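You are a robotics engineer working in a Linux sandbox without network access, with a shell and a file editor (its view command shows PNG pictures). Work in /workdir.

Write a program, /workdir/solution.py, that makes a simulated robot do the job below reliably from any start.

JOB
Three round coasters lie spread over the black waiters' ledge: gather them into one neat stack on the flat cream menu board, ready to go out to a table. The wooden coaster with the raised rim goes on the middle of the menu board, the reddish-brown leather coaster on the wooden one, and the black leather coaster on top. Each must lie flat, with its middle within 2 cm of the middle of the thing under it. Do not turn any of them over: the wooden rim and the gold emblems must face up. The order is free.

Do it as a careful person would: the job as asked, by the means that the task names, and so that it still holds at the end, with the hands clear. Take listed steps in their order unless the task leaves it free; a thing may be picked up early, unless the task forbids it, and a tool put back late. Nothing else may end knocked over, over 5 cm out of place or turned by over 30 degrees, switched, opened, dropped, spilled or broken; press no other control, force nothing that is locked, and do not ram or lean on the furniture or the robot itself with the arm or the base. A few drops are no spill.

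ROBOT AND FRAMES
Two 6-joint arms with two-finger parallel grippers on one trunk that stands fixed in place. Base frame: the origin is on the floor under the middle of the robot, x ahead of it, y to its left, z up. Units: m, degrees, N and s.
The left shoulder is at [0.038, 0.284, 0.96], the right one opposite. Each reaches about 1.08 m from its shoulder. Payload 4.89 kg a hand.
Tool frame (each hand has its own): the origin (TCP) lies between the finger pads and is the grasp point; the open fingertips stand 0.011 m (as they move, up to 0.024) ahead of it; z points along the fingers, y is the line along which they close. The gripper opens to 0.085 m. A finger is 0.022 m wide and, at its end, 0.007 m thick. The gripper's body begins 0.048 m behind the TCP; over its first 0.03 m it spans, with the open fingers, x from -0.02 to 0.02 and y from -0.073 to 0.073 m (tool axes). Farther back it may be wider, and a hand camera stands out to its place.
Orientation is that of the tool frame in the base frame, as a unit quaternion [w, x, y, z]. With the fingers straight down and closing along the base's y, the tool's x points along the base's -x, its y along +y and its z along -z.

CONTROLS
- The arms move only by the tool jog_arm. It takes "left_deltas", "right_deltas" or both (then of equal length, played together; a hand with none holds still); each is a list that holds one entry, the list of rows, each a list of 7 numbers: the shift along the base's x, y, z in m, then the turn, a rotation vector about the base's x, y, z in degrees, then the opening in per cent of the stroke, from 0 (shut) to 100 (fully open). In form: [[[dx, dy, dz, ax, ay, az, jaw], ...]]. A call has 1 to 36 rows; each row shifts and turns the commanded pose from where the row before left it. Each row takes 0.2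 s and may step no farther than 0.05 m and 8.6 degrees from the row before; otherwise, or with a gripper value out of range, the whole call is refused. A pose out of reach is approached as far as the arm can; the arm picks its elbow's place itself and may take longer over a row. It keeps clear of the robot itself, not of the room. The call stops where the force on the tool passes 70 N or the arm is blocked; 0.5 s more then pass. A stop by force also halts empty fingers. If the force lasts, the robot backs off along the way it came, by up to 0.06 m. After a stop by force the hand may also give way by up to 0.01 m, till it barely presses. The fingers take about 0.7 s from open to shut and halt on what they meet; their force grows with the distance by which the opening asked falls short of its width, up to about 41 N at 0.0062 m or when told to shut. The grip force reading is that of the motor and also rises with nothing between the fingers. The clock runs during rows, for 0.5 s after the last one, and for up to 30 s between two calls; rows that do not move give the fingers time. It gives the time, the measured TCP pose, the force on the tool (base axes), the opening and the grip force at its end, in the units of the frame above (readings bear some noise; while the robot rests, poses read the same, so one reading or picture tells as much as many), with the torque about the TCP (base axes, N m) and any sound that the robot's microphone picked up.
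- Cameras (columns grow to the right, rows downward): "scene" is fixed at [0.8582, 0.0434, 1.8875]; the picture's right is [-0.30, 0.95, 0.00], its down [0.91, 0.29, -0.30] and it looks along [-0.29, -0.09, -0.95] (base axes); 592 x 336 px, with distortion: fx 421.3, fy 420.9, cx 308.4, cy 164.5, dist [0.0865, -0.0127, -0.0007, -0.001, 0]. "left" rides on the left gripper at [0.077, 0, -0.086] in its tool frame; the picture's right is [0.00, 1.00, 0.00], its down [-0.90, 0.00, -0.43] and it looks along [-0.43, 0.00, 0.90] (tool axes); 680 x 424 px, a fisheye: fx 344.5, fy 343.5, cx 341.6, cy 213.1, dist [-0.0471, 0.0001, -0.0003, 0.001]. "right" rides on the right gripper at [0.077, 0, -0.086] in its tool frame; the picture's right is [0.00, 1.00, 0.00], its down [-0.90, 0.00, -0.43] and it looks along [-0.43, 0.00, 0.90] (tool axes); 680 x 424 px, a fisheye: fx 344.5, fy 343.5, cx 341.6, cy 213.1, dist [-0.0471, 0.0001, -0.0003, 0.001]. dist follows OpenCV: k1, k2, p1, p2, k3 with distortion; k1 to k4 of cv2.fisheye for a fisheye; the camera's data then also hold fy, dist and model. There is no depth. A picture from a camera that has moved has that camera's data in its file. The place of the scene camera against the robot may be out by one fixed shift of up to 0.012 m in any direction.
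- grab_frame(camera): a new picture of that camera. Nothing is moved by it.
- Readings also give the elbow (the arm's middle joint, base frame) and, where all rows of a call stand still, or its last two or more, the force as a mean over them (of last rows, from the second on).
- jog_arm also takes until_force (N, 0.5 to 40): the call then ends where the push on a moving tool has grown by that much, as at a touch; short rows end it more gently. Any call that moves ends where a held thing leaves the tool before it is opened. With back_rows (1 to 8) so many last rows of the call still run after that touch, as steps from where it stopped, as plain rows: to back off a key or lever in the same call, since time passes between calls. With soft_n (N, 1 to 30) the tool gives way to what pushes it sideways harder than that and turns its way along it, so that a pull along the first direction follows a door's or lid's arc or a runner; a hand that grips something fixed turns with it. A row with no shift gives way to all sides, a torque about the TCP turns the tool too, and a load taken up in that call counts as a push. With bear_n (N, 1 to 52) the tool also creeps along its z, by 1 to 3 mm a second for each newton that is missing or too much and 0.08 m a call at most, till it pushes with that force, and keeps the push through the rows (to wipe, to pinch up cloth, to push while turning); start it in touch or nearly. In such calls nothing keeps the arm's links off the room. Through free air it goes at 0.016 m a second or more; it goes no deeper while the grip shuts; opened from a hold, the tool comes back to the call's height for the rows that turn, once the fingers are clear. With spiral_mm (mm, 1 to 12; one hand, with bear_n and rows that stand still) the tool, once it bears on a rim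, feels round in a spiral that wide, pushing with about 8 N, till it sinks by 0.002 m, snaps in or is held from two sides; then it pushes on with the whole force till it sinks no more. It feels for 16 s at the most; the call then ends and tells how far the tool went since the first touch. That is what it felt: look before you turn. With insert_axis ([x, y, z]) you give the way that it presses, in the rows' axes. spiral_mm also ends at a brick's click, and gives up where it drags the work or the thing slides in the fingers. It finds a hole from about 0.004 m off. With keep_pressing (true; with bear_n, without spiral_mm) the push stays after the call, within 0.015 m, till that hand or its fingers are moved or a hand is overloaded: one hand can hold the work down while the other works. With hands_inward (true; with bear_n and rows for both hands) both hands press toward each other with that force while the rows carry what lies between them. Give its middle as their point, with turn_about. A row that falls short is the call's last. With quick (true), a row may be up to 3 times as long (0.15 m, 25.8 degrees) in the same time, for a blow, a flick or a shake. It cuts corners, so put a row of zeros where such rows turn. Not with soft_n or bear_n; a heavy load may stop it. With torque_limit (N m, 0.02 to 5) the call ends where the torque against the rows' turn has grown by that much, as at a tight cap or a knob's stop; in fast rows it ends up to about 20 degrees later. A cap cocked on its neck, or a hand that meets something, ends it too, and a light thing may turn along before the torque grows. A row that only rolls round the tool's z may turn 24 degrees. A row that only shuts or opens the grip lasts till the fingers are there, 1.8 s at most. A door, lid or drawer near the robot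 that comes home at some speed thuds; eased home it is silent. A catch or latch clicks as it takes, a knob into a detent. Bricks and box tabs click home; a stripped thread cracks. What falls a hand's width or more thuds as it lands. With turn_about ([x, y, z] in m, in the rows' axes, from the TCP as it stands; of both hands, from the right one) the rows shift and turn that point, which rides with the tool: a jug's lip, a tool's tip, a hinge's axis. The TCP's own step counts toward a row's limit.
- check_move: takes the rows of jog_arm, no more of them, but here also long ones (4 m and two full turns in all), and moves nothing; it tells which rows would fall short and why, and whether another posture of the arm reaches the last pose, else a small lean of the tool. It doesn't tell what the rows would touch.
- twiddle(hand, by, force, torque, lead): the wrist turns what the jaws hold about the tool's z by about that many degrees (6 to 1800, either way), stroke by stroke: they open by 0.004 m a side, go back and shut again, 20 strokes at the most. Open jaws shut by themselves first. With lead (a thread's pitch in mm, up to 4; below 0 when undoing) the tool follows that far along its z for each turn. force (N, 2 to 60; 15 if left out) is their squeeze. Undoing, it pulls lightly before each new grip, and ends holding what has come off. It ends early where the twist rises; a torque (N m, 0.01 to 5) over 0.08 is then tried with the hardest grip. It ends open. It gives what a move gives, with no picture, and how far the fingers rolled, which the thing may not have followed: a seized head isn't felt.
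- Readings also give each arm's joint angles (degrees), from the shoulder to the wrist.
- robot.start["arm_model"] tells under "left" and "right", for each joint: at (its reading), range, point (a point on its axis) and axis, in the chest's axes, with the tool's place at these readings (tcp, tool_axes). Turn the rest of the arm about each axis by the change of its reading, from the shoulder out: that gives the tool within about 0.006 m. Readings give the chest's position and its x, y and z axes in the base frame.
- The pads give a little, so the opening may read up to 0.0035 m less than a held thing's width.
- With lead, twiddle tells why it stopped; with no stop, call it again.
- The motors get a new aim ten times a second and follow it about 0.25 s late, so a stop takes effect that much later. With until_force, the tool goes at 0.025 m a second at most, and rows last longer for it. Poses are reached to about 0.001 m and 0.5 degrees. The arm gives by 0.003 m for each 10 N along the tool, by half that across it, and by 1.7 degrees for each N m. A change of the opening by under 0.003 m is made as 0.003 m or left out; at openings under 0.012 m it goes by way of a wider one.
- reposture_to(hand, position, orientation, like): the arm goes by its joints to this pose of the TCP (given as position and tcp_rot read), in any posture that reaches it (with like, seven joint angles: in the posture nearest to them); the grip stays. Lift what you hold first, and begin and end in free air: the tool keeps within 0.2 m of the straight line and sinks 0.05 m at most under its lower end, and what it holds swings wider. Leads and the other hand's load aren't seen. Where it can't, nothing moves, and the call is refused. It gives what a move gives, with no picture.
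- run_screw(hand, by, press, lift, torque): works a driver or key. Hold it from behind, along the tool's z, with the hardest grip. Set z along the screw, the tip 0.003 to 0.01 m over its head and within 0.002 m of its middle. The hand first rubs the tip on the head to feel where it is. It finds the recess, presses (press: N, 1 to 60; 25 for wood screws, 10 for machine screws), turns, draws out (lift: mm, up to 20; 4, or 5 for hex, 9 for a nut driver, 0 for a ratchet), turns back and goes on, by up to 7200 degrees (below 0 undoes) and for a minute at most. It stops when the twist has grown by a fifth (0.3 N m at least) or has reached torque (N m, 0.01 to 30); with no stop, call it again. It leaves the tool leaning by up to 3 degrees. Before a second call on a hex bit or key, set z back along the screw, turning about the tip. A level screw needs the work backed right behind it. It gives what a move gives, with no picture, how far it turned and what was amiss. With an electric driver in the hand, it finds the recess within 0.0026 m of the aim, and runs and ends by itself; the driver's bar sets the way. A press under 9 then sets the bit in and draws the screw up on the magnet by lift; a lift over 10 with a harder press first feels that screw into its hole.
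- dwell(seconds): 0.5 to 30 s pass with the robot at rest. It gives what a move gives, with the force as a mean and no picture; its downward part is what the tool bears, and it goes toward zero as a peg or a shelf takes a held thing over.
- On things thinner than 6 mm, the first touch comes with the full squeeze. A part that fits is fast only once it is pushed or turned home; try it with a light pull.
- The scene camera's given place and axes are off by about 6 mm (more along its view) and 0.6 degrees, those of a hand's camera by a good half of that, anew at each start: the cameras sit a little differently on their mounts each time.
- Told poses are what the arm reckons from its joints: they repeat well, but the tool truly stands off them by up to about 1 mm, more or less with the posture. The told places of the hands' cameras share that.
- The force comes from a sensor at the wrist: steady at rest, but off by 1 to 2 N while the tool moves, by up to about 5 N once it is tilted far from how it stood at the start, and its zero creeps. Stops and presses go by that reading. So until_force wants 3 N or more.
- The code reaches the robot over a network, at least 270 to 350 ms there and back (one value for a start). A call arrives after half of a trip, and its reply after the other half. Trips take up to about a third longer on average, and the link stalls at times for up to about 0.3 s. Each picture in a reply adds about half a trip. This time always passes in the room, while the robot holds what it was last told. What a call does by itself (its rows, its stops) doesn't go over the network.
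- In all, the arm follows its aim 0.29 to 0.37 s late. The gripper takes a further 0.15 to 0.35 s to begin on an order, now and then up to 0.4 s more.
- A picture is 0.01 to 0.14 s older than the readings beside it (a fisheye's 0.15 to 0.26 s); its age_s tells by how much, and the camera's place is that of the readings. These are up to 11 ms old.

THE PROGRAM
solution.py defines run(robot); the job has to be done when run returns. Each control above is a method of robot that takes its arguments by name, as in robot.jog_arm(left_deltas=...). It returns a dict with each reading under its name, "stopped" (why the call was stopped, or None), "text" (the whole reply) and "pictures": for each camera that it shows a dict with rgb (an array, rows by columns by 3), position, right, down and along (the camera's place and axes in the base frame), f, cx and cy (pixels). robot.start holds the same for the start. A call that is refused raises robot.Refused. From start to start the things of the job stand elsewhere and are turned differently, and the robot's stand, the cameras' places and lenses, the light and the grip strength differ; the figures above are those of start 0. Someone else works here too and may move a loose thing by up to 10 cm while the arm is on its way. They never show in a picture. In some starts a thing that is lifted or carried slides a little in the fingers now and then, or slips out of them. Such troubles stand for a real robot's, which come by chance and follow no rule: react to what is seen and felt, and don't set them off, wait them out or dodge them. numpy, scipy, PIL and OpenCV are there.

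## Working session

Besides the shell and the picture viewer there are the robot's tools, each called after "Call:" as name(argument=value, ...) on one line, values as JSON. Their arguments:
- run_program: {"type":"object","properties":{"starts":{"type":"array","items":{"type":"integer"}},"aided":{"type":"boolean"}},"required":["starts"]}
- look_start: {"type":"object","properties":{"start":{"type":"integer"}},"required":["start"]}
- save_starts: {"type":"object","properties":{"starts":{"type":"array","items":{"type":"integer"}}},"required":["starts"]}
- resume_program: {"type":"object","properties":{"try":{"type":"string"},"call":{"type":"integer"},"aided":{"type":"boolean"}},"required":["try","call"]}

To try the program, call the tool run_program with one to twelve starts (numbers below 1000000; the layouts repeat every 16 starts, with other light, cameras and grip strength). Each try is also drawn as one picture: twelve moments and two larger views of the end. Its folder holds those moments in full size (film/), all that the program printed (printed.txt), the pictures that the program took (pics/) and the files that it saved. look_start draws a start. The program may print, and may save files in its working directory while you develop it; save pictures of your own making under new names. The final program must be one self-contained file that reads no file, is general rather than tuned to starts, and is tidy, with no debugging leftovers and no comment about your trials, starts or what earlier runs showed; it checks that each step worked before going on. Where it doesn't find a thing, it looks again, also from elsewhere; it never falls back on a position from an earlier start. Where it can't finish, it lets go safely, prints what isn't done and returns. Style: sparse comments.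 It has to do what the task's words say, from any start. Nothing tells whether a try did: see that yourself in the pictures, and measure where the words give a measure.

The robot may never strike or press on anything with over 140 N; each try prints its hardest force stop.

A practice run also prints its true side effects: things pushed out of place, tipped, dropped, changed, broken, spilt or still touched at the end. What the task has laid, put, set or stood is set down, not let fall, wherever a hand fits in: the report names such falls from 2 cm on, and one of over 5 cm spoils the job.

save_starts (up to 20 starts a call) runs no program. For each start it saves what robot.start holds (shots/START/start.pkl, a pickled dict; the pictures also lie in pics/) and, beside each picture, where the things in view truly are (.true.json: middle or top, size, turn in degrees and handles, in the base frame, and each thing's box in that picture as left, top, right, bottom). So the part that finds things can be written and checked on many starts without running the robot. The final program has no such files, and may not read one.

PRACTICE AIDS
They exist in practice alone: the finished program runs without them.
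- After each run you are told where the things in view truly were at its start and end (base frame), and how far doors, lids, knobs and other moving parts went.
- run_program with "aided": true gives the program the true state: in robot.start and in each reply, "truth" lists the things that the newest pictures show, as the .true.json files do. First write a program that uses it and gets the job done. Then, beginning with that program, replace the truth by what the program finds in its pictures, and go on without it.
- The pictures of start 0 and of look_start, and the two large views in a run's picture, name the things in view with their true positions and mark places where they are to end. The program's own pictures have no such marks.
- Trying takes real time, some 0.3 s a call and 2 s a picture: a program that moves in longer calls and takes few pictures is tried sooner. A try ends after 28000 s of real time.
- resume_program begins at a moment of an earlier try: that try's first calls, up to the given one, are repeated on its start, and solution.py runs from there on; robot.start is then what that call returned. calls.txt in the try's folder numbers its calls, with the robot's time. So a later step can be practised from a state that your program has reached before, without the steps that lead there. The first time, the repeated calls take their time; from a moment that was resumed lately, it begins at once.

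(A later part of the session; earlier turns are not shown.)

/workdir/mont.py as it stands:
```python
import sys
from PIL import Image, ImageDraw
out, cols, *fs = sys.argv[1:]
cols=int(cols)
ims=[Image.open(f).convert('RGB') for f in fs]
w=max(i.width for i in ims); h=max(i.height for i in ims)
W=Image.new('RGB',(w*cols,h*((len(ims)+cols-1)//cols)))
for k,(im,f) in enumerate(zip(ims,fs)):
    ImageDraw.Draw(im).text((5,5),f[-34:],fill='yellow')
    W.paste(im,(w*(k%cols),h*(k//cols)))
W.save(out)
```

View /workdir/v/o0.png

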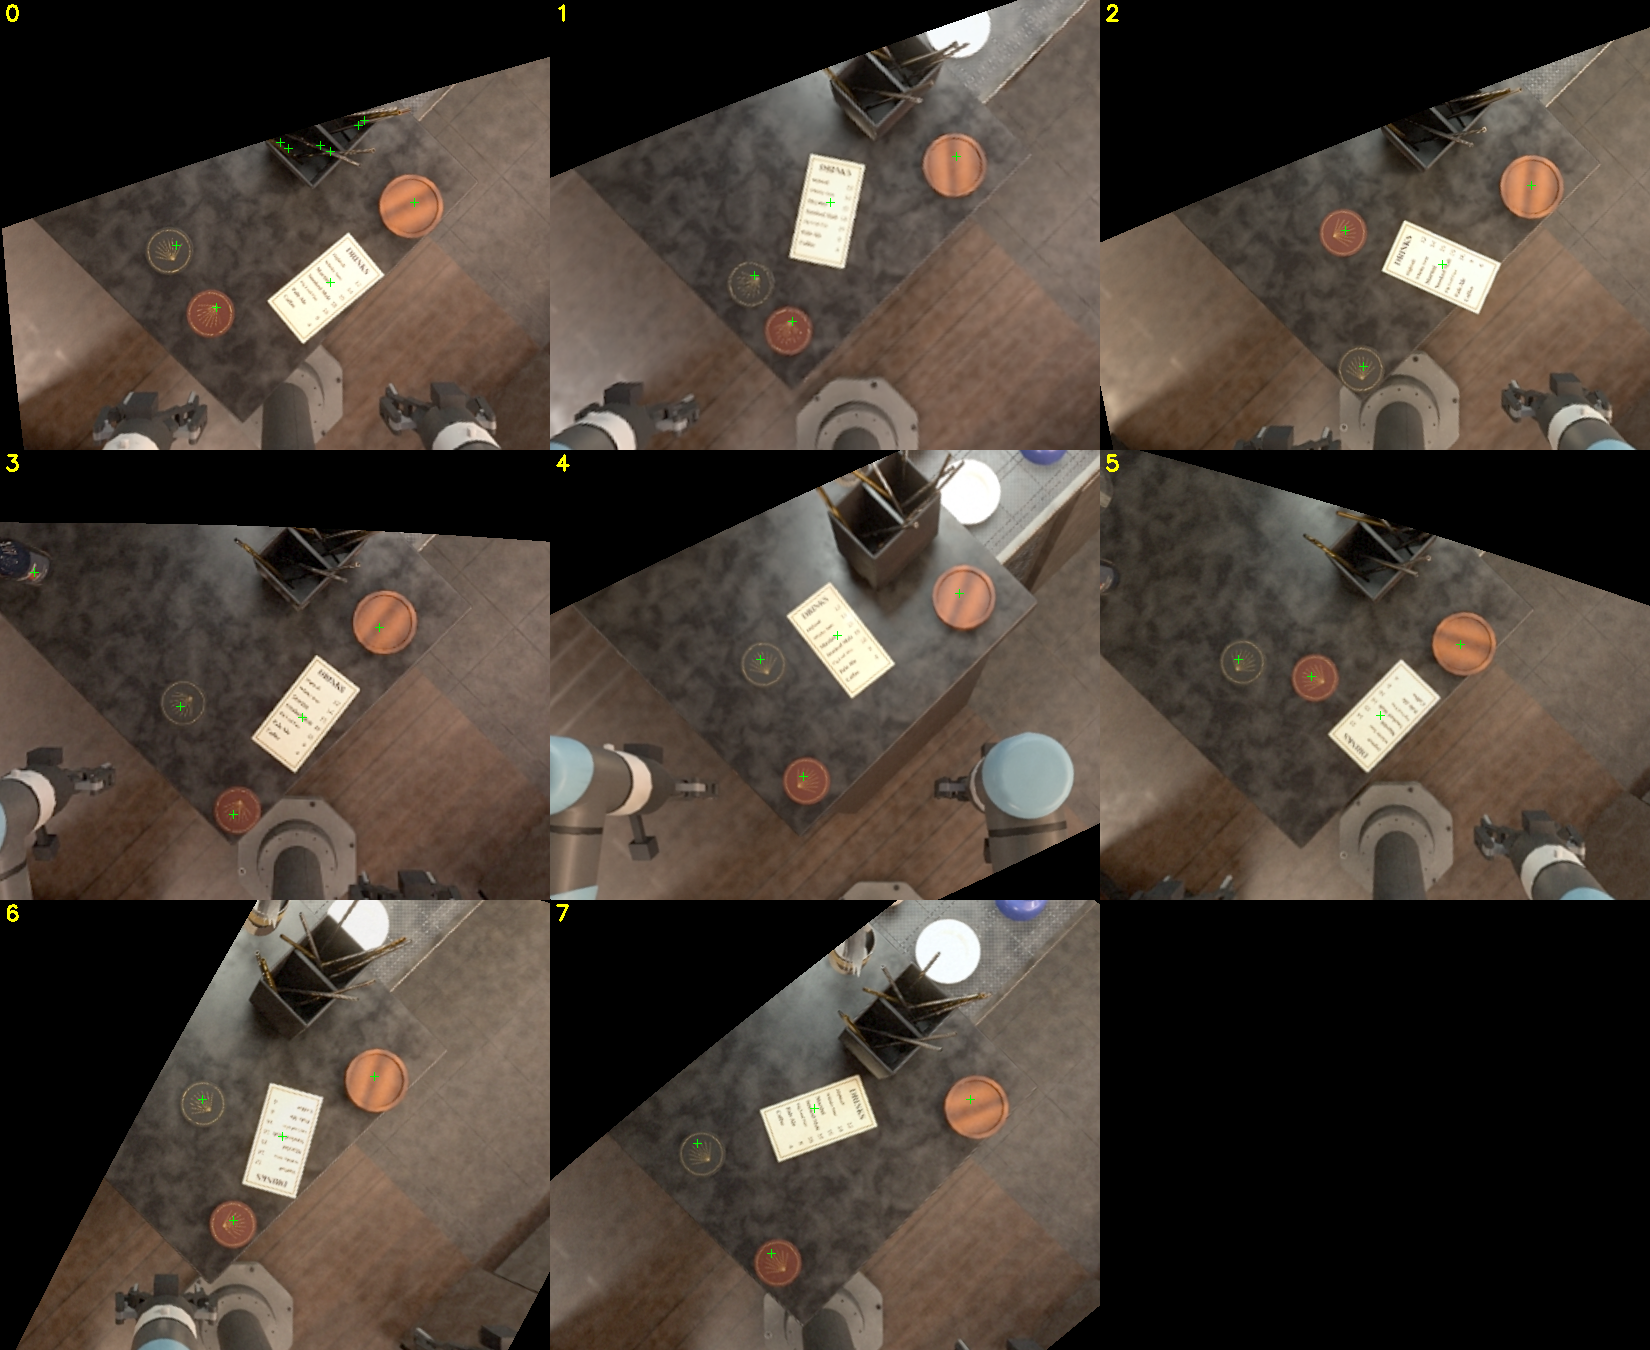

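View /workdir/v/o1.png

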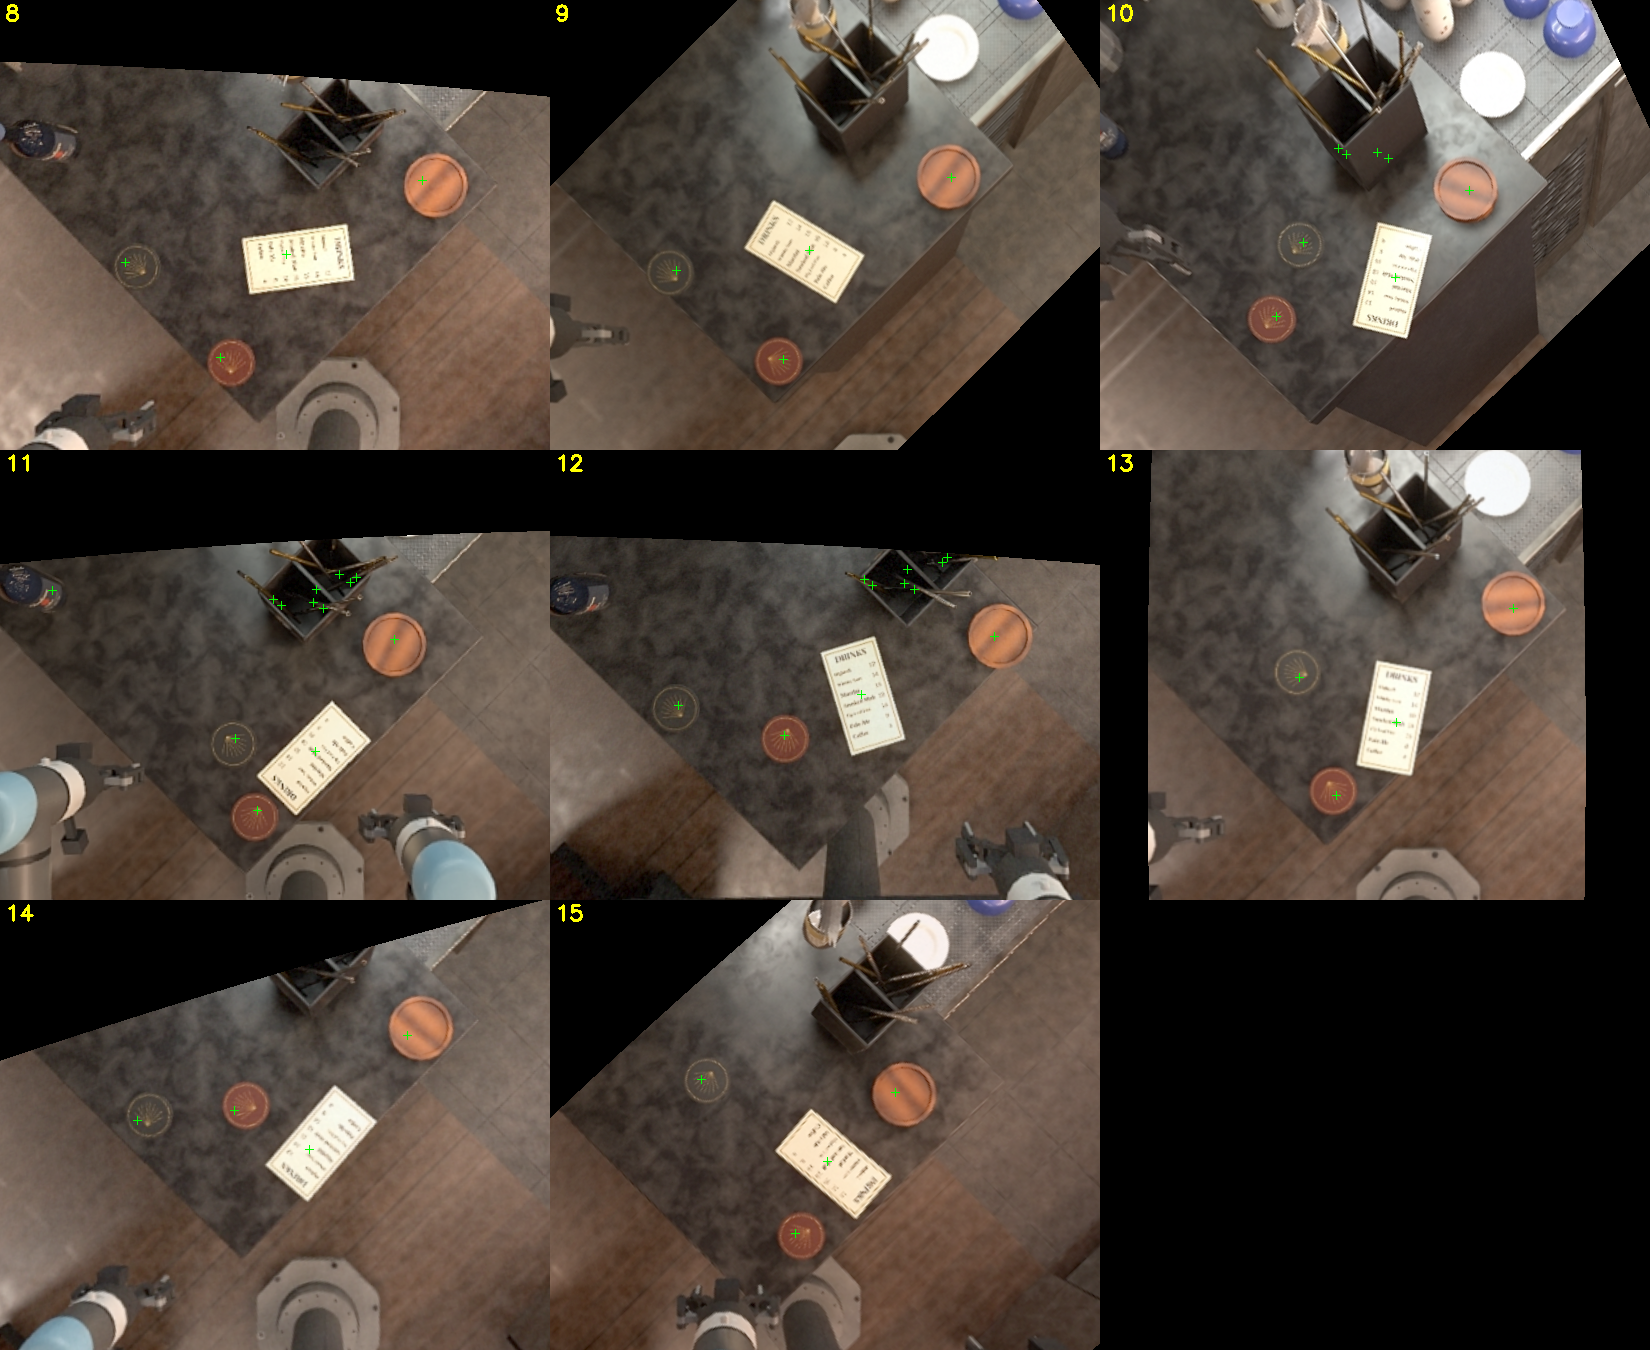

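```bash
cd /workdir; cat > lib.py <<'EOF'
import numpy as np, cv2
from scipy.spatial.transform import Rotation as Rot
UP = np.array([0, 0, 1.0])
def unit(deg):
    return np.array([np.cos(np.radians(deg)), np.sin(np.radians(deg)), 0.0])
def attitude(heading, lean=0.0, roll=0.0):
    return Rot.from_euler('ZXY', [heading, roll, 180 - lean], degrees=True)
def tip_len(w):
    return np.sqrt(0.057**2 - (w / 2 - 0.006)**2) - 0.0327
def tip_drop(rot, w):
    c = [[x, y, tip_len(w)] for x in (-0.011, 0.011) for y in (-w / 2 - 0.007, w / 2 + 0.007)]
    return -rot.apply(c)[:, 2].min()
class Body:
    def __init__(s, robot):
        s.r, s.last = robot, robot.start
        s.jaw = {'left': 100.0, 'right': 100.0}
    def get(s, h, k): return np.array(s.last[h + '_' + k])
    def pos(s, h): return s.get(h, 'position')
    def rot(s, h):
        q = s.get(h, 'tcp_rot'); return Rot.from_quat([*q[1:], q[0]])
    def shift(s, d, turns={}, step=0.035, hold=0, **kw):
        n = int(max([1] + [np.ceil(np.linalg.norm(v) / step) for v in d.values()] + [np.ceil(np.linalg.norm(v) / 7) for v in turns.values()]))
        rows = {h: [[*map(float, np.array(v) / n), *map(float, turns.get(h, np.zeros(3)) / n), s.jaw[h]]] * n + [[0.] * 6 + [s.jaw[h]]] * hold for h, v in d.items()}
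        for i in range(0, n + hold, 36):
            s.last = s.r.jog_arm(**{h + '_deltas': [r[i:i + 36]] for h, r in rows.items()}, **kw)
            if s.last['stopped']: break
        return s.last['stopped']
    def go(s, goals, **kw):
        return s.shift({h: g[0] - s.pos(h) for h, g in goals.items()}, {h: (g[1] * s.rot(h).inv()).as_rotvec(degrees=True) for h, g in goals.items()}, **kw)
    def show(s, tag, hs=('left', 'right')):
        print(tag, 't', s.last['time_s'], 'stop', (s.last['stopped'] or '')[:70], [l for l in s.last['text'].split('\n')[19:] if 'chest' not in l and 'allow' not in l][:2])
        for h in hs: print('    ', h, s.pos(h), 'F', s.get(h, 'force'), 'T', s.get(h, 'torque'), 'open', s.get(h, 'opening'), s.get(h, 'grasp_force'))
def true(robot, name, cam='scene'):
    ts = [t for t in robot.grab_frame(camera=cam)['truth'] if t['name'] == name]
    print('   true', [(t['name'], t['centre'], t['tilt'], t['yaw']) for t in ts])
    return [np.array(t['centre']) for t in ts]
EOF
cat > e3.py <<'EOF'
def run(robot):
    B = Body(robot); Z = 0.95
    c = true(robot, 'wooden coaster')[0]; c[2] = Z
    B.jaw['right'] = 0.
    R = attitude(10, 15)
    p = c - 0.02 * unit(10) + UP * (0.017 + tip_drop(R, 0))
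    B.go({'right': (p - 0.05 * unit(10) + 0.08 * UP, R)}); B.show('above', ['right'])
    c = true(robot, 'wooden coaster', 'right')[0]; c[2] = Z
    p = c - 0.02 * unit(10) + UP * (0.017 + tip_drop(R, 0))
    B.go({'right': (p + 0.01 * UP, R)})
    B.shift({'right': -0.015 * UP}, step=0.002, until_force=4); B.show('touch', ['right'])
    B.shift({'right': -0.002 * UP}, hold=2); B.show('press', ['right'])
    B.shift({'right': 0.05 * unit(140)}, step=0.006); B.show('drag', ['right'])
    true(robot, 'wooden coaster', 'right')
    B.shift({'right': 0.05 * unit(140)}, step=0.006); B.show('drag', ['right'])
    B.shift({'right': 0.04 * UP})
    c = true(robot, 'wooden coaster', 'right')[0]; c[2] = Z
    w = 0.07; B.jaw['left'] = w / 0.085 * 100
    hl, ar = -58, -80
    RL, RR = attitude(hl, 20), attitude(ar + 90, 20, 8)
    offL = -unit(hl) * np.sqrt(0.061**2 - w * w / 4) - RL.apply([-0.011, 0, tip_len(w)])
    offL[2] = 0.0055 + tip_drop(RL, w)
    offR = unit(ar) * 0.061 - RR.apply([0, 0.007, 0.024])
    offR[2] = 0.0055 + tip_drop(RR, 0)
    pl, pr = c + offL - 0.01 * unit(hl), c + offR + 0.01 * unit(ar)
    B.go({'left': (pl + 0.06 * UP - 0.03 * unit(hl), RL), 'right': (pr + 0.04 * UP, RR)}); B.show('above')
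    true(robot, 'wooden coaster', 'left')
    B.go({'left': (pl, RL), 'right': (pr, RR)}, step=0.01, hold=2); B.show('down')
    print(pl, pr)
    true(robot, 'wooden coaster', 'left')
    axis = offR - offL; axis[2] = 0; axis /= np.linalg.norm(axis)
    B.shift({'left': 0.016 * unit(hl), 'right': -0.016 * unit(ar)}, step=0.002, until_force=4); B.show('meet')
    true(robot, 'wooden coaster', 'left')
    for k in range(3):
        B.shift({'left': 0.001 * axis, 'right': -0.001 * axis}, hold=3); B.show('squeeze')
    true(robot, 'wooden coaster', 'left')
    B.shift({'left': 0.015 * UP, 'right': 0.015 * UP}, step=0.004, hold=3); B.show('lift')
    true(robot, 'wooden coaster', 'left')
    true(robot, 'wooden coaster', 'right')
    m = true(robot, 'menu board')[0]; m[2] = Z
    d = m - c
    du = (d @ unit(-45)) * unit(-45)
    for part in (du / 2, du / 2, d - du):
        B.shift({'left': part, 'right': part}, step=0.01, hold=2); B.show('carry')
        true(robot, 'wooden coaster', 'left')
    B.shift({'left': -0.02 * UP, 'right': -0.02 * UP}, step=0.002, until_force=3); B.show('set')
    true(robot, 'wooden coaster', 'left')
    B.shift({'left': -0.012 * unit(hl), 'right': 0.012 * unit(ar)}, step=0.002); B.show('release')
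    B.shift({'left': -0.03 * unit(hl) + 0.08 * UP, 'right': 0.05 * unit(-135) + 0.08 * UP}); B.show('away')
    true(robot, 'wooden coaster', 'left')
EOF
cat lib.py e3.py > solution.py
```

```text
(no output)
```

Call:
run_program(starts=[1], aided=true)

```text
start 1: the program ran to its end; ended at 62 s after 36 calls; force stops 0; side effects: none; picture: runs/004_start1/film.png
truly, at the start (base frame, m): wooden coaster middle [0.886, -0.213, 0.958], turned 5.0 degrees; menu board middle [0.794, 0.039, 0.952], turned -101.0 degrees; coaster middle [0.556, 0.115, 0.952], turned 81.0 degrees; coaster middle [0.648, 0.19, 0.952], turned 37.0 degrees
truly, at the end (base frame, m): wooden coaster middle [0.764, -0.109, 0.958], turned -13.0 degrees; menu board middle [0.791, 0.041, 0.952], turned -101.0 degrees; coaster middle [0.556, 0.115, 0.952], turned 81.0 degrees; coaster middle [0.648, 0.19, 0.952], turned 37.0 degrees; steel straw middle [0.995, -0.089, 1.047], turned -18.0 degrees; steel straw middle [1.007, -0.069, 1.035], turned -50.0 degrees; steel straw middle [1.002, -0.006, 1.051], turned -42.0 degrees; steel straw middle [1.014, 0.01, 1.059], turned -46.0 degrees; straw box middle [1.034, -0.074, 1.012], turned -45.0 degrees; steel straw middle [1.048, -0.145, 1.047], turned -140.0 degrees; steel straw middle [1.064, -0.122, 1.039], turned -9.0 degrees; steel straw middle [1.058, -0.156, 1.06], turned -41.0 degrees; steel straw middle [1.069, -0.086, 1.036], turned -37.0 degrees; steel straw middle [1.072, -0.075, 1.038], turned -11.0 degrees; steel straw middle [1.106, -0.108, 1.059], turned -45.0 degrees; napkin bundle middle [1.184, 0.01, 1.02], turned -5.0 degrees
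 [ 2.6 -4.5  0.2] T [-0.15  0.1  -0.06] open 0.0 19.2
squeeze t 37.5 stop  []
     left [ 0.7776 -0.1055  0.9745] F [-0.9  7.8 -1. ] T [-0.19  0.17 -0.09] open 0.0712 1.1
     right [ 0.8145 -0.2309  0.9823] F [ 3.  -5.9 -0.2] T [-0.14  0.05 -0.06] open 0.0 19.2
   true [('wooden coaster', [0.811, -0.158, 0.958], 0, -16.0)]
lift t 40.5 stop  []
     left [ 0.7775 -0.1056  0.9899] F [-1.   8.  -1.5] T [-0.14  0.13 -0.06] open 0.0716 1.7
     right [ 0.8146 -0.2309  0.9966] F [ 3.  -6.1 -0.8] T [-0.16  0.06 -0.06] open 0.0 19.0
   true [('wooden coaster', [0.812, -0.158, 0.973], 1, -16.0)]
   true [('wooden coaster', [0.812, -0.158, 0.973], 1, -16.0)]
   true [('menu board', [0.794, 0.039, 0.952], 0, -101.0)]
carry t 45.6 stop  []
     left [ 0.7233 -0.0537  0.99  ] F [ 1.   1.  -0.5] T [-0.16  0.11 -0.07] open 0.0699 0.1
     right [ 0.7595 -0.1737  0.9977] F [ 0.9  0.5 -0.5] T [-0.04  0.09  0.  ] open 0.0 20.2
   true [('wooden coaster', [0.764, -0.109, 0.958], 0, -13.0)]
carry t 49.1 stop  []
     left [6.693e-01 9.000e-04 9.901e-01] F [ 1.8  0.9 -0.4] T [-0.15  0.2  -0.09] open 0.0699 0.2
     right [ 0.7055 -0.1192  0.9976] F [ 0.8  0.7 -0.2] T [-0.08  0.09 -0.02] open 0.0 19.4
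   true [('wooden coaster', [0.764, -0.109, 0.958], 0, -13.0)]
carry t 53.6 stop  []
     left [0.7602 0.0918 0.9903] F [ 0.6  1.5 -0.9] T [-0.24  0.03 -0.06] open 0.0699 0.0
     right [ 0.7962 -0.0283  0.9972] F [ 0.4  0.6 -0.5] T [-0.06  0.02 -0.02] open 0.0 19.7
   true [('wooden coaster', [0.764, -0.109, 0.958], 0, -13.0)]
set t 57.2 stop stopped in row 10 (left hand): the force on the tool changed by as muc ["stopped in row 10 (left hand): the force on the tool changed by as much as was asked; the commanded pose now lies on the row's line, as far along as the tool got"]
     left [0.7605 0.0918 0.9729] F [ 1.3  1.5 -0.4] T [-0.21  0.14 -0.09] open 0.0699 0.1
     right [ 0.7963 -0.0284  0.9793] F [ 0.6  1.1 -0.5] T [-0.13  0.06 -0.04] open 0.0 19.8
   true [('wooden coaster', [0.764, -0.109, 0.958], 0, -13.0)]
release t 59.9 stop  []
     left [0.7529 0.1021 0.9728] F [ 1.9  0.7 -0.8] T [-0.13  0.22 -0.1 ] open 0.0699 0.1
     right [ 0.7981 -0.0401  0.9792] F [ 0.7  1.  -0.3] T [-0.12  0.06 -0.04] open 0.0 19.8
away t 61.5 stop  []
     left [0.7374 0.1277 1.0532] F [ 0.8  1.4 -1.1] T [-0.23  0.05 -0.07] open 0.0699 0.1
     right [ 0.7624 -0.0763  1.0591] F [ 1.1  0.8 -0.5] T [-0.09  0.13 -0.03] open 0.0 19.8
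   true [('wooden coaster', [0.764, -0.109, 0.958], 0, -13.0)]
```

```bash
cd /workdir; cut -c1-230 $(ls -d runs/* | tail -1)/printed.txt | head -48
```

```text
   true [('wooden coaster', [0.886, -0.213, 0.958], 0, 5.0)]
above t 5.8 stop  []
     right [ 0.816  -0.225   1.0733] F [ 0.3  0.7 -0.5] T [-0.09  0.02 -0.04] open 0.0 20.1
   true [('wooden coaster', [0.886, -0.213, 0.958], 0, 5.0)]
touch t 11.3 stop stopped in row 8 (right hand): the force on the tool changed by as muc ["stopped in row 8 (right hand): the force on the tool changed by as much as was asked; the commanded pose now lies on the row's line, as far
     right [ 0.8671 -0.2157  0.9924] F [0.5 0.7 0.2] T [-0.09  0.06 -0.02] open 0.0 14.8
press t 12.9 stop  []
     right [ 0.8671 -0.2157  0.9923] F [0.4 0.7 2.9] T [-0.11  0.06 -0.01] open 0.0 15.5
drag t 15.7 stop  []
     right [ 0.8283 -0.1837  0.9925] F [ 2.3 -0.7  3.7] T [-0.08  0.07 -0.02] open 0.0 15.3
   true [('wooden coaster', [0.85, -0.192, 0.958], 0, -16.0)]
drag t 19.0 stop  []
     right [ 0.7896 -0.1516  0.9924] F [ 1.9 -1.2  3.3] T [-0.07  0.07 -0.02] open 0.0 15.1
   true [('wooden coaster', [0.811, -0.16, 0.958], 0, -16.0)]
above t 25.5 stop  []
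     left [ 0.7541 -0.0707  1.0351] F [ 0.7  1.5 -0.7] T [-0.24  0.06 -0.06] open 0.0705 0.0
     right [ 0.8182 -0.2409  1.0232] F [1.  0.5 0. ] T [-0.08  0.13 -0.02] open 0.0 19.7
   true [('wooden coaster', [0.811, -0.16, 0.958], 0, -16.0)]
down t 28.8 stop  []
     left [ 0.7712 -0.0957  0.9748] F [ 0.5  1.1 -0.7] T [-0.18  0.02 -0.05] open 0.0705 0.1
     right [ 0.8169 -0.241   0.9825] F [0.6 0.8 0.1] T [-0.1   0.09 -0.02] open 0.0 19.6
[ 0.77078128 -0.09563659  0.97464628] [ 0.81699398 -0.24126434  0.98251745]
   true [('wooden coaster', [0.811, -0.16, 0.958], 0, -16.0)]
meet t 31.7 stop stopped in row 8 (right hand): the force on the tool changed by as muc ["stopped in row 8 (right hand): the force on the tool changed by as much as was asked; the commanded pose now lies on the row's line, as far 
     left [ 0.7774 -0.105   0.9746] F [ 1.2  2.2 -0.8] T [-0.26  0.12 -0.08] open 0.0705 0.5
     right [ 0.8152 -0.231   0.9827] F [ 0.9  0.1 -0.1] T [-0.07  0.07 -0.02] open 0.0 19.8
   true [('wooden coaster', [0.812, -0.158, 0.958], 0, -16.0)]
squeeze t 34.0 stop  []
     left [ 0.7778 -0.1052  0.9747] F [ 0.5  4.3 -1.3] T [-0.25  0.15 -0.07] open 0.0709 0.7
     right [ 0.815  -0.231   0.9824] F [ 1.3 -1.7  1.2] T [-0.12  0.06 -0.05] open 0.0 19.3
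squeeze t 35.8 stop  []
     left [ 0.7777 -0.1057  0.9745] F [-0.2  7.  -1.1] T [-0.22  0.17 -0.06] open 0.0712 1.5
     right [ 0.8148 -0.2312  0.9825] F [ 2.6 -4.5  0.2] T [-0.15  0.1  -0.06] open 0.0 19.2
squeeze t 37.5 stop  []
     left [ 0.7776 -0.1055  0.9745] F [-0.9  7.8 -1. ] T [-0.19  0.17 -0.09] open 0.0712 1.1
     right [ 0.8145 -0.2309  0.9823] F [ 3.  -5.9 -0.2] T [-0.14  0.05 -0.06] open 0.0 19.2
   true [('wooden coaster', [0.811, -0.158, 0.958], 0, -16.0)]
lift t 40.5 stop  []
     left [ 0.7775 -0.1056  0.9899] F [-1.   8.  -1.5] T [-0.14  0.13 -0.06] open 0.0716 1.7
     right [ 0.8146 -0.2309  0.9966] F [ 3.  -6.1 -0.8] T [-0.16  0.06 -0.06] open 0.0 19.0
   true [('wooden coaster', [0.812, -0.158, 0.973], 1, -16.0)]
   true [('wooden coaster', [0.812, -0.158, 0.973], 1, -16.0)]
   true [('menu board', [0.794, 0.039, 0.952], 0, -101.0)]
carry t 45.6 stop  []
     left [ 0.7233 -0.0537  0.99  ] F [ 1.   1.  -0.5] T [-0.16  0.11 -0.07] open 0.0699 0.1
     right [ 0.7595 -0.1737  0.9977] F [ 0.9  0.5 -0.5] T [-0.04  0.09  0.  ] open 0.0 20.2
   true [('wooden coaster', [0.764, -0.109, 0.958], 0, -13.0)]
carry t 49.1 stop  []
```

View /workdir/runs/004_start1/film.png

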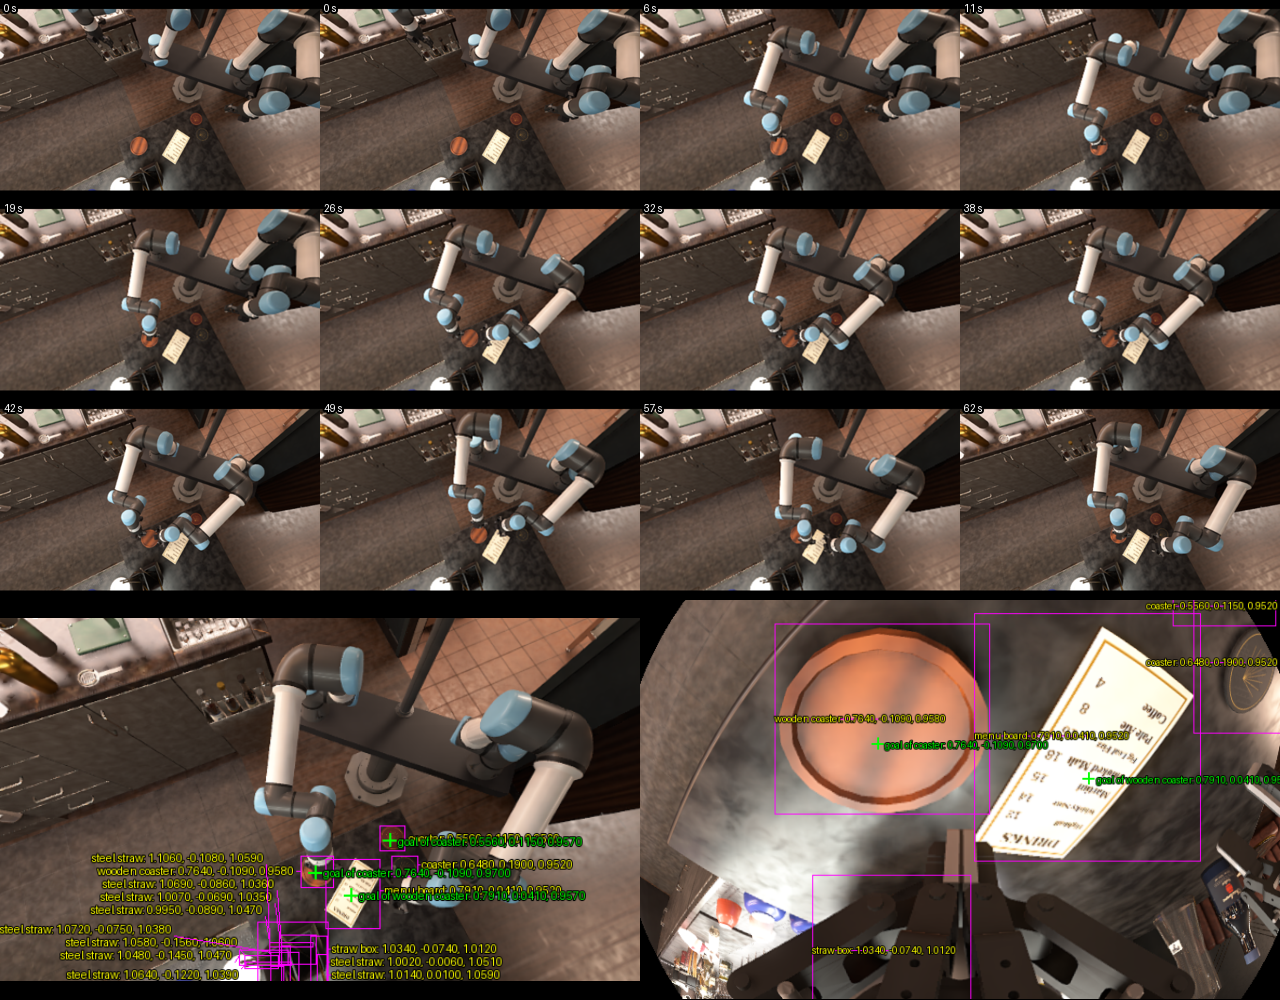

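```bash
cd /workdir; cat runs/004_start1/calls.txt | tr '\n' ';'; ls runs/004_start1/pics | grep png | tr '\n' ' '
```

```text
1 0.2 s grab_frame;2 5.8 s jog_arm;3 6.1 s grab_frame;4 8.8 s jog_arm;5 11.3 s jog_arm;6 12.9 s jog_arm;7 15.7 s jog_arm;8 16.0 s grab_frame;9 19.0 s jog_arm;10 21.2 s jog_arm;11 21.6 s grab_frame;12 25.5 s jog_arm;13 25.8 s grab_frame;14 28.8 s jog_arm;15 29.1 s grab_frame;16 31.7 s jog_arm;17 32.1 s grab_frame;18 34.0 s jog_arm;19 35.8 s jog_arm;20 37.5 s jog_arm;21 38.0 s grab_frame;22 40.5 s jog_arm;23 40.9 s grab_frame;24 41.4 s grab_frame;25 41.9 s grab_frame;26 45.6 s jog_arm;27 46.0 s grab_frame;28 49.1 s jog_arm;29 49.4 s grab_frame;30 53.6 s jog_arm;31 53.9 s grab_frame;32 57.2 s jog_arm;33 57.5 s grab_frame;34 59.9 s jog_arm;35 61.5 s jog_arm;36 61.8 s grab_frame;000_left.png 000_right.png 000_scene.png 001_scene.png 004_right.png 010_right.png 014_right.png 017_left.png 019_left.png 022_left.png 027_left.png 029_left.png 030_right.png 031_scene.png 033_left.png 036_left.png 038_left.png 041_left.png 044_left.png 
```

```bash
cd /workdir; cat > e4.py <<'EOF'
def run(robot):
    B = Body(robot); Z = 0.95
    B.jaw = {'left': 0.07 / 0.085 * 100, 'right': 0.}
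    axis = B.pos('right') - B.pos('left'); axis[2] = 0; axis /= np.linalg.norm(axis)
    for k in range(2):
        B.shift({'left': 0.0015 * axis, 'right': -0.0015 * axis}, hold=3); B.show('squeeze')
    true(robot, 'wooden coaster', 'left')
    B.shift({'left': 0.012 * UP, 'right': 0.012 * UP}, step=0.004, hold=3); B.show('lift')
    true(robot, 'wooden coaster', 'left')
    for part in (0.03 * unit(135), 0.03 * unit(135), 0.04 * unit(135), 0.05 * unit(135), 0.06 * unit(45), 0.06 * unit(45)):
        B.shift({'left': part, 'right': part}, step=0.004, hold=2); B.show('carry')
        print('      gap', (B.pos('right') - B.pos('left')).round(4))
        true(robot, 'wooden coaster', 'left')
    B.shift({'left': -0.02 * UP, 'right': -0.02 * UP}, step=0.002, until_force=3); B.show('set')
    true(robot, 'wooden coaster', 'left')
    B.shift({'left': -0.015 * axis, 'right': 0.015 * axis}, step=0.002); B.show('release')
    true(robot, 'wooden coaster', 'left')
EOF
cat lib.py e4.py > solution.py
```

```text
(no output)
```

Call:
resume_program(try="004_start1", call=20, aided=true)

```text
start 1: the program ran to its end; ended at 77 s after 21 calls; force stops 0; side effects: none; picture: runs/005_start1/film.png
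truly, at the start (base frame, m): wooden coaster middle [0.886, -0.213, 0.958], turned 5.0 degrees; menu board middle [0.794, 0.039, 0.952], turned -101.0 degrees; coaster middle [0.556, 0.115, 0.952], turned 81.0 degrees; coaster middle [0.648, 0.19, 0.952], turned 37.0 degrees
truly, at the end (base frame, m): wooden coaster middle [0.817, -0.16, 0.958], turned -20.0 degrees; menu board middle [0.793, 0.041, 0.952], turned -102.0 degrees; coaster middle [0.556, 0.115, 0.952], turned 81.0 degrees; coaster middle [0.648, 0.19, 0.952], turned 37.0 degrees; steel straw middle [0.995, -0.089, 1.047], turned -18.0 degrees; steel straw middle [1.007, -0.069, 1.035], turned -50.0 degrees; steel straw middle [1.002, -0.006, 1.051], turned -42.0 degrees; steel straw middle [1.014, 0.01, 1.059], turned -46.0 degrees; straw box middle [1.034, -0.074, 1.012], turned -45.0 degrees; steel straw middle [1.048, -0.145, 1.047], turned -140.0 degrees; steel straw middle [1.069, -0.086, 1.036], turned -37.0 degrees; steel straw middle [1.072, -0.075, 1.038], turned -11.0 degrees; steel straw middle [1.064, -0.122, 1.039], turned -9.0 degrees; steel straw middle [1.058, -0.156, 1.06], turned -41.0 degrees; steel straw middle [1.106, -0.108, 1.059], turned -45.0 degrees
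-0.07] open 0.0699 0.0
     right [ 0.7916 -0.2075  0.9955] F [ 1.1  0.6 -0.4] T [-0.06  0.11 -0.01] open 0.0 19.5
      gap [ 0.0324 -0.1229  0.0079]
   true [('wooden coaster', [0.817, -0.16, 0.958], 0, -20.0)]
carry t 51.4 stop  []
     left [ 0.7376 -0.0635  0.9875] F [ 0.9  0.8 -0.8] T [-0.15  0.07 -0.06] open 0.0699 0.0
     right [ 0.7701 -0.1858  0.9956] F [ 1.1  1.  -0.5] T [-0.11  0.1  -0.03] open 0.0 19.6
      gap [ 0.0325 -0.1223  0.0081]
   true [('wooden coaster', [0.817, -0.16, 0.958], 0, -20.0)]
carry t 55.2 stop  []
     left [ 0.7093 -0.0352  0.9875] F [ 1.7  1.4 -0.6] T [-0.2   0.18 -0.1 ] open 0.0699 0.1
     right [ 0.7423 -0.1582  0.9958] F [ 0.9  0.8 -0.5] T [-0.07  0.1  -0.02] open 0.0 19.4
      gap [ 0.033  -0.123   0.0083]
   true [('wooden coaster', [0.817, -0.16, 0.958], 0, -20.0)]
carry t 59.8 stop  []
     left [ 6.741e-01 -5.000e-04  9.875e-01] F [ 1.3  1.1 -1.3] T [-0.19  0.11 -0.08] open 0.0699 0.1
     right [ 0.7074 -0.1232  0.9955] F [ 1.   0.2 -0.4] T [0.   0.12 0.02] open 0.0 19.3
      gap [ 0.0333 -0.1227  0.008 ]
   true [('wooden coaster', [0.817, -0.16, 0.958], 0, -20.0)]
carry t 64.6 stop  []
     left [0.7165 0.0415 0.9876] F [ 0.7  0.9 -1. ] T [-0.17  0.04 -0.05] open 0.0699 0.0
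     right [ 0.7487 -0.0811  0.995 ] F [ 0.5  0.3 -0.4] T [-0.02  0.04 -0.01] open 0.0 19.3
      gap [ 0.0322 -0.1226  0.0074]
   true [('wooden coaster', [0.817, -0.16, 0.958], 0, -20.0)]
carry t 69.5 stop  []
     left [0.7579 0.0839 0.9876] F [ 0.5  0.6 -0.8] T [-0.11  0.02 -0.03] open 0.0699 0.1
     right [ 0.791  -0.0394  0.9957] F [ 0.6  0.5 -0.6] T [-0.05  0.05 -0.03] open 0.0 19.5
      gap [ 0.0331 -0.1233  0.0081]
   true [('wooden coaster', [0.817, -0.16, 0.958], 0, -20.0)]
set t 72.8 stop stopped in row 10 (left hand): the force on the tool changed by as muc ["stopped in row 10 (left hand): the force on the tool changed by as much as was asked; the commanded pose now lies on the row's line, as far along as the tool got"]
     left [0.758  0.0838 0.9728] F [1.5 1.4 0. ] T [-0.21  0.18 -0.09] open 0.0705 0.3
     right [ 0.7908 -0.0395  0.9804] F [ 0.9  0.9 -0.5] T [-0.09  0.09 -0.03] open 0.0 19.5
   true [('wooden coaster', [0.817, -0.16, 0.958], 0, -20.0)]
release t 75.9 stop  []
     left [0.7541 0.0979 0.9728] F [ 1.3  0.6 -0.1] T [-0.18  0.14 -0.06] open 0.0705 0.4
     right [ 0.7954 -0.0536  0.981 ] F [ 0.7  1.  -0.3] T [-0.12  0.09 -0.04] open 0.0 19.1
   true [('wooden coaster', [0.817, -0.16, 0.958], 0, -20.0)]
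```

```bash
cd /workdir; cut -c1-200 $(ls -d runs/* | tail -1)/printed.txt | head -18
```

```text
squeeze t 40.1 stop  []
     left [ 0.7794 -0.1057  0.975 ] F [ 0.6 10.1 -0.8] T [-0.19  0.06  0.19] open 0.0732 7.7
     right [ 0.8139 -0.23    0.9828] F [ 1.  -7.6  1.7] T [-0.19  0.06 -0.02] open 0.0 19.1
squeeze t 41.6 stop stopped in row 3 (left hand): the held thing left the tool; the comman ['stopped in row 3 (left hand): the held thing left the tool; the commanded pose is now the measured one']
     left [ 0.7807 -0.1058  0.9759] F [ 0.7  3.2 -1.1] T [-0.17  0.09  0.  ] open 0.0709 1.1
     right [ 0.813  -0.2298  0.9837] F [ 0.2 -1.6  0.4] T [-0.08  0.06 -0.02] open 0.0 19.4
   true [('wooden coaster', [0.817, -0.158, 0.959], 0, -21.0)]
lift t 44.3 stop  []
     left [ 0.7807 -0.1064  0.9878] F [ 1.2  1.9 -1.3] T [-0.3   0.09 -0.1 ] open 0.0699 0.0
     right [ 0.8133 -0.2297  0.9953] F [ 0.9  0.6 -0.9] T [-0.05  0.07 -0.03] open 0.0 19.1
   true [('wooden coaster', [0.817, -0.16, 0.958], 0, -20.0)]
carry t 47.8 stop  []
     left [ 0.7592 -0.0846  0.9876] F [ 0.8  1.2 -0.8] T [-0.19  0.05 -0.07] open 0.0699 0.0
     right [ 0.7916 -0.2075  0.9955] F [ 1.1  0.6 -0.4] T [-0.06  0.11 -0.01] open 0.0 19.5
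      gap [ 0.0324 -0.1229  0.0079]
   true [('wooden coaster', [0.817, -0.16, 0.958], 0, -20.0)]
carry t 51.4 stop  []
     left [ 0.7376 -0.0635  0.9875] F [ 0.9  0.8 -0.8] T [-0.15  0.07 -0.06] open 0.0699 0.0
```

```bash
cd /workdir; P=runs/004_start1/pics; ls runs/005_start1/pics | grep png | head -5;  python3 mont.py v/m.png 2 $P/022_left.png $P/029_left.png $P/030_right.png $(ls runs/005_start1/pics/*_left.png | sed -n 2p)
```

```text
030_left.png
033_left.png
035_left.png
038_left.png
040_left.png
```

View /workdir/v/m.png

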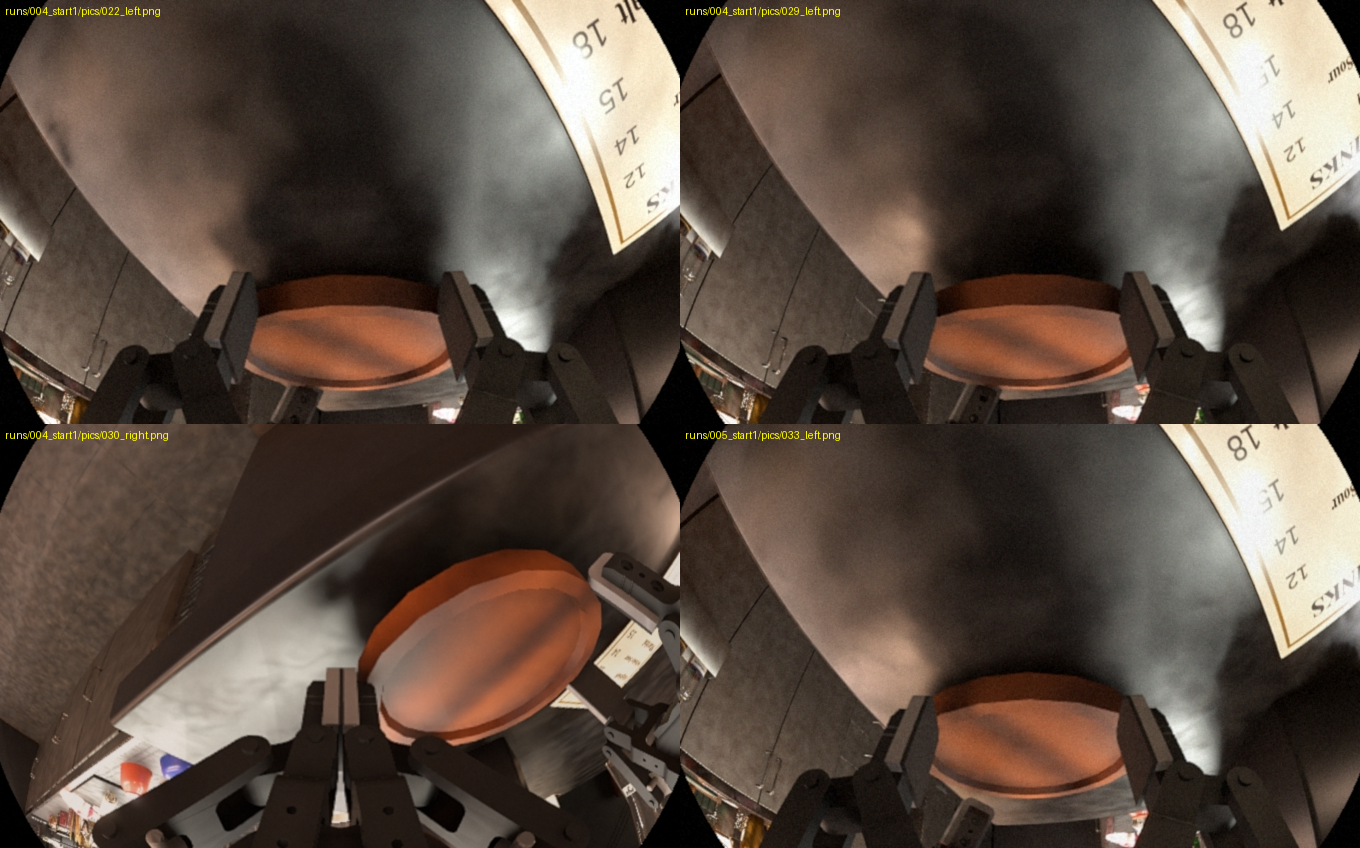

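```bash
cd /workdir; cat >> lib.py <<'EOF'
def fork(h, heading, lean, w, radius, clear):
    R = attitude(heading, lean)
    off = -unit(heading) * np.sqrt(radius**2 - w * w / 4) - R.apply([-0.011, 0, tip_len(w)])
    off[2] = clear + tip_drop(R, w)
    return off, R
EOF
cat > e5.py <<'EOF'
def run(robot):
    B = Body(robot); Z = 0.95
    c = np.array([0.811, -0.16, Z])
    w = 0.06; B.jaw = dict(left=w / 0.085 * 100, right=w / 0.085 * 100)
    hl, hr = -72, 102
    oL, RL = fork('left', hl, 15, w, 0.061, 0.0055)
    oR, RR = fork('right', hr, 15, w, 0.061, 0.0055)
    pl, pr = c + oL - 0.01 * unit(hl), c + oR - 0.01 * unit(hr)
    B.go({'left': (pl + 0.06 * UP - 0.03 * unit(hl), RL), 'right': (pr + 0.05 * UP - 0.02 * unit(hr), RR)}); B.show('above')
    B.go({'left': (pl, RL), 'right': (pr, RR)}, step=0.01, hold=2); B.show('down')
    print(pl, pr)
    axis = oR - oL; axis[2] = 0; axis /= np.linalg.norm(axis)
    B.shift({'left': 0.016 * unit(hl), 'right': 0.016 * unit(hr)}, step=0.002, until_force=4); B.show('meet')
    true(robot, 'wooden coaster', 'left')
    for k in range(3):
        B.shift({'left': 0.0015 * axis, 'right': -0.0015 * axis}, hold=3); B.show('squeeze')
    true(robot, 'wooden coaster', 'left')
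    B.shift({'left': 0.012 * UP, 'right': 0.012 * UP}, step=0.004, hold=3); B.show('lift')
    true(robot, 'wooden coaster', 'right')
    for part in (0.03 * unit(135), 0.12 * unit(135), 0.06 * unit(45), 0.06 * unit(45)):
        B.shift({'left': part, 'right': part}, step=0.006, hold=2); B.show('carry')
        print('      gap', (B.pos('right') - B.pos('left')).round(4))
        true(robot, 'wooden coaster', 'left')
    B.shift({'left': -0.02 * UP, 'right': -0.02 * UP}, step=0.002, until_force=3); B.show('set')
    true(robot, 'wooden coaster', 'left')
    B.shift({'left': -0.015 * axis, 'right': 0.015 * axis}, step=0.002); B.show('release')
    true(robot, 'wooden coaster', 'left')
EOF
cat lib.py e5.py > solution.py
```

```text
(no output)
```

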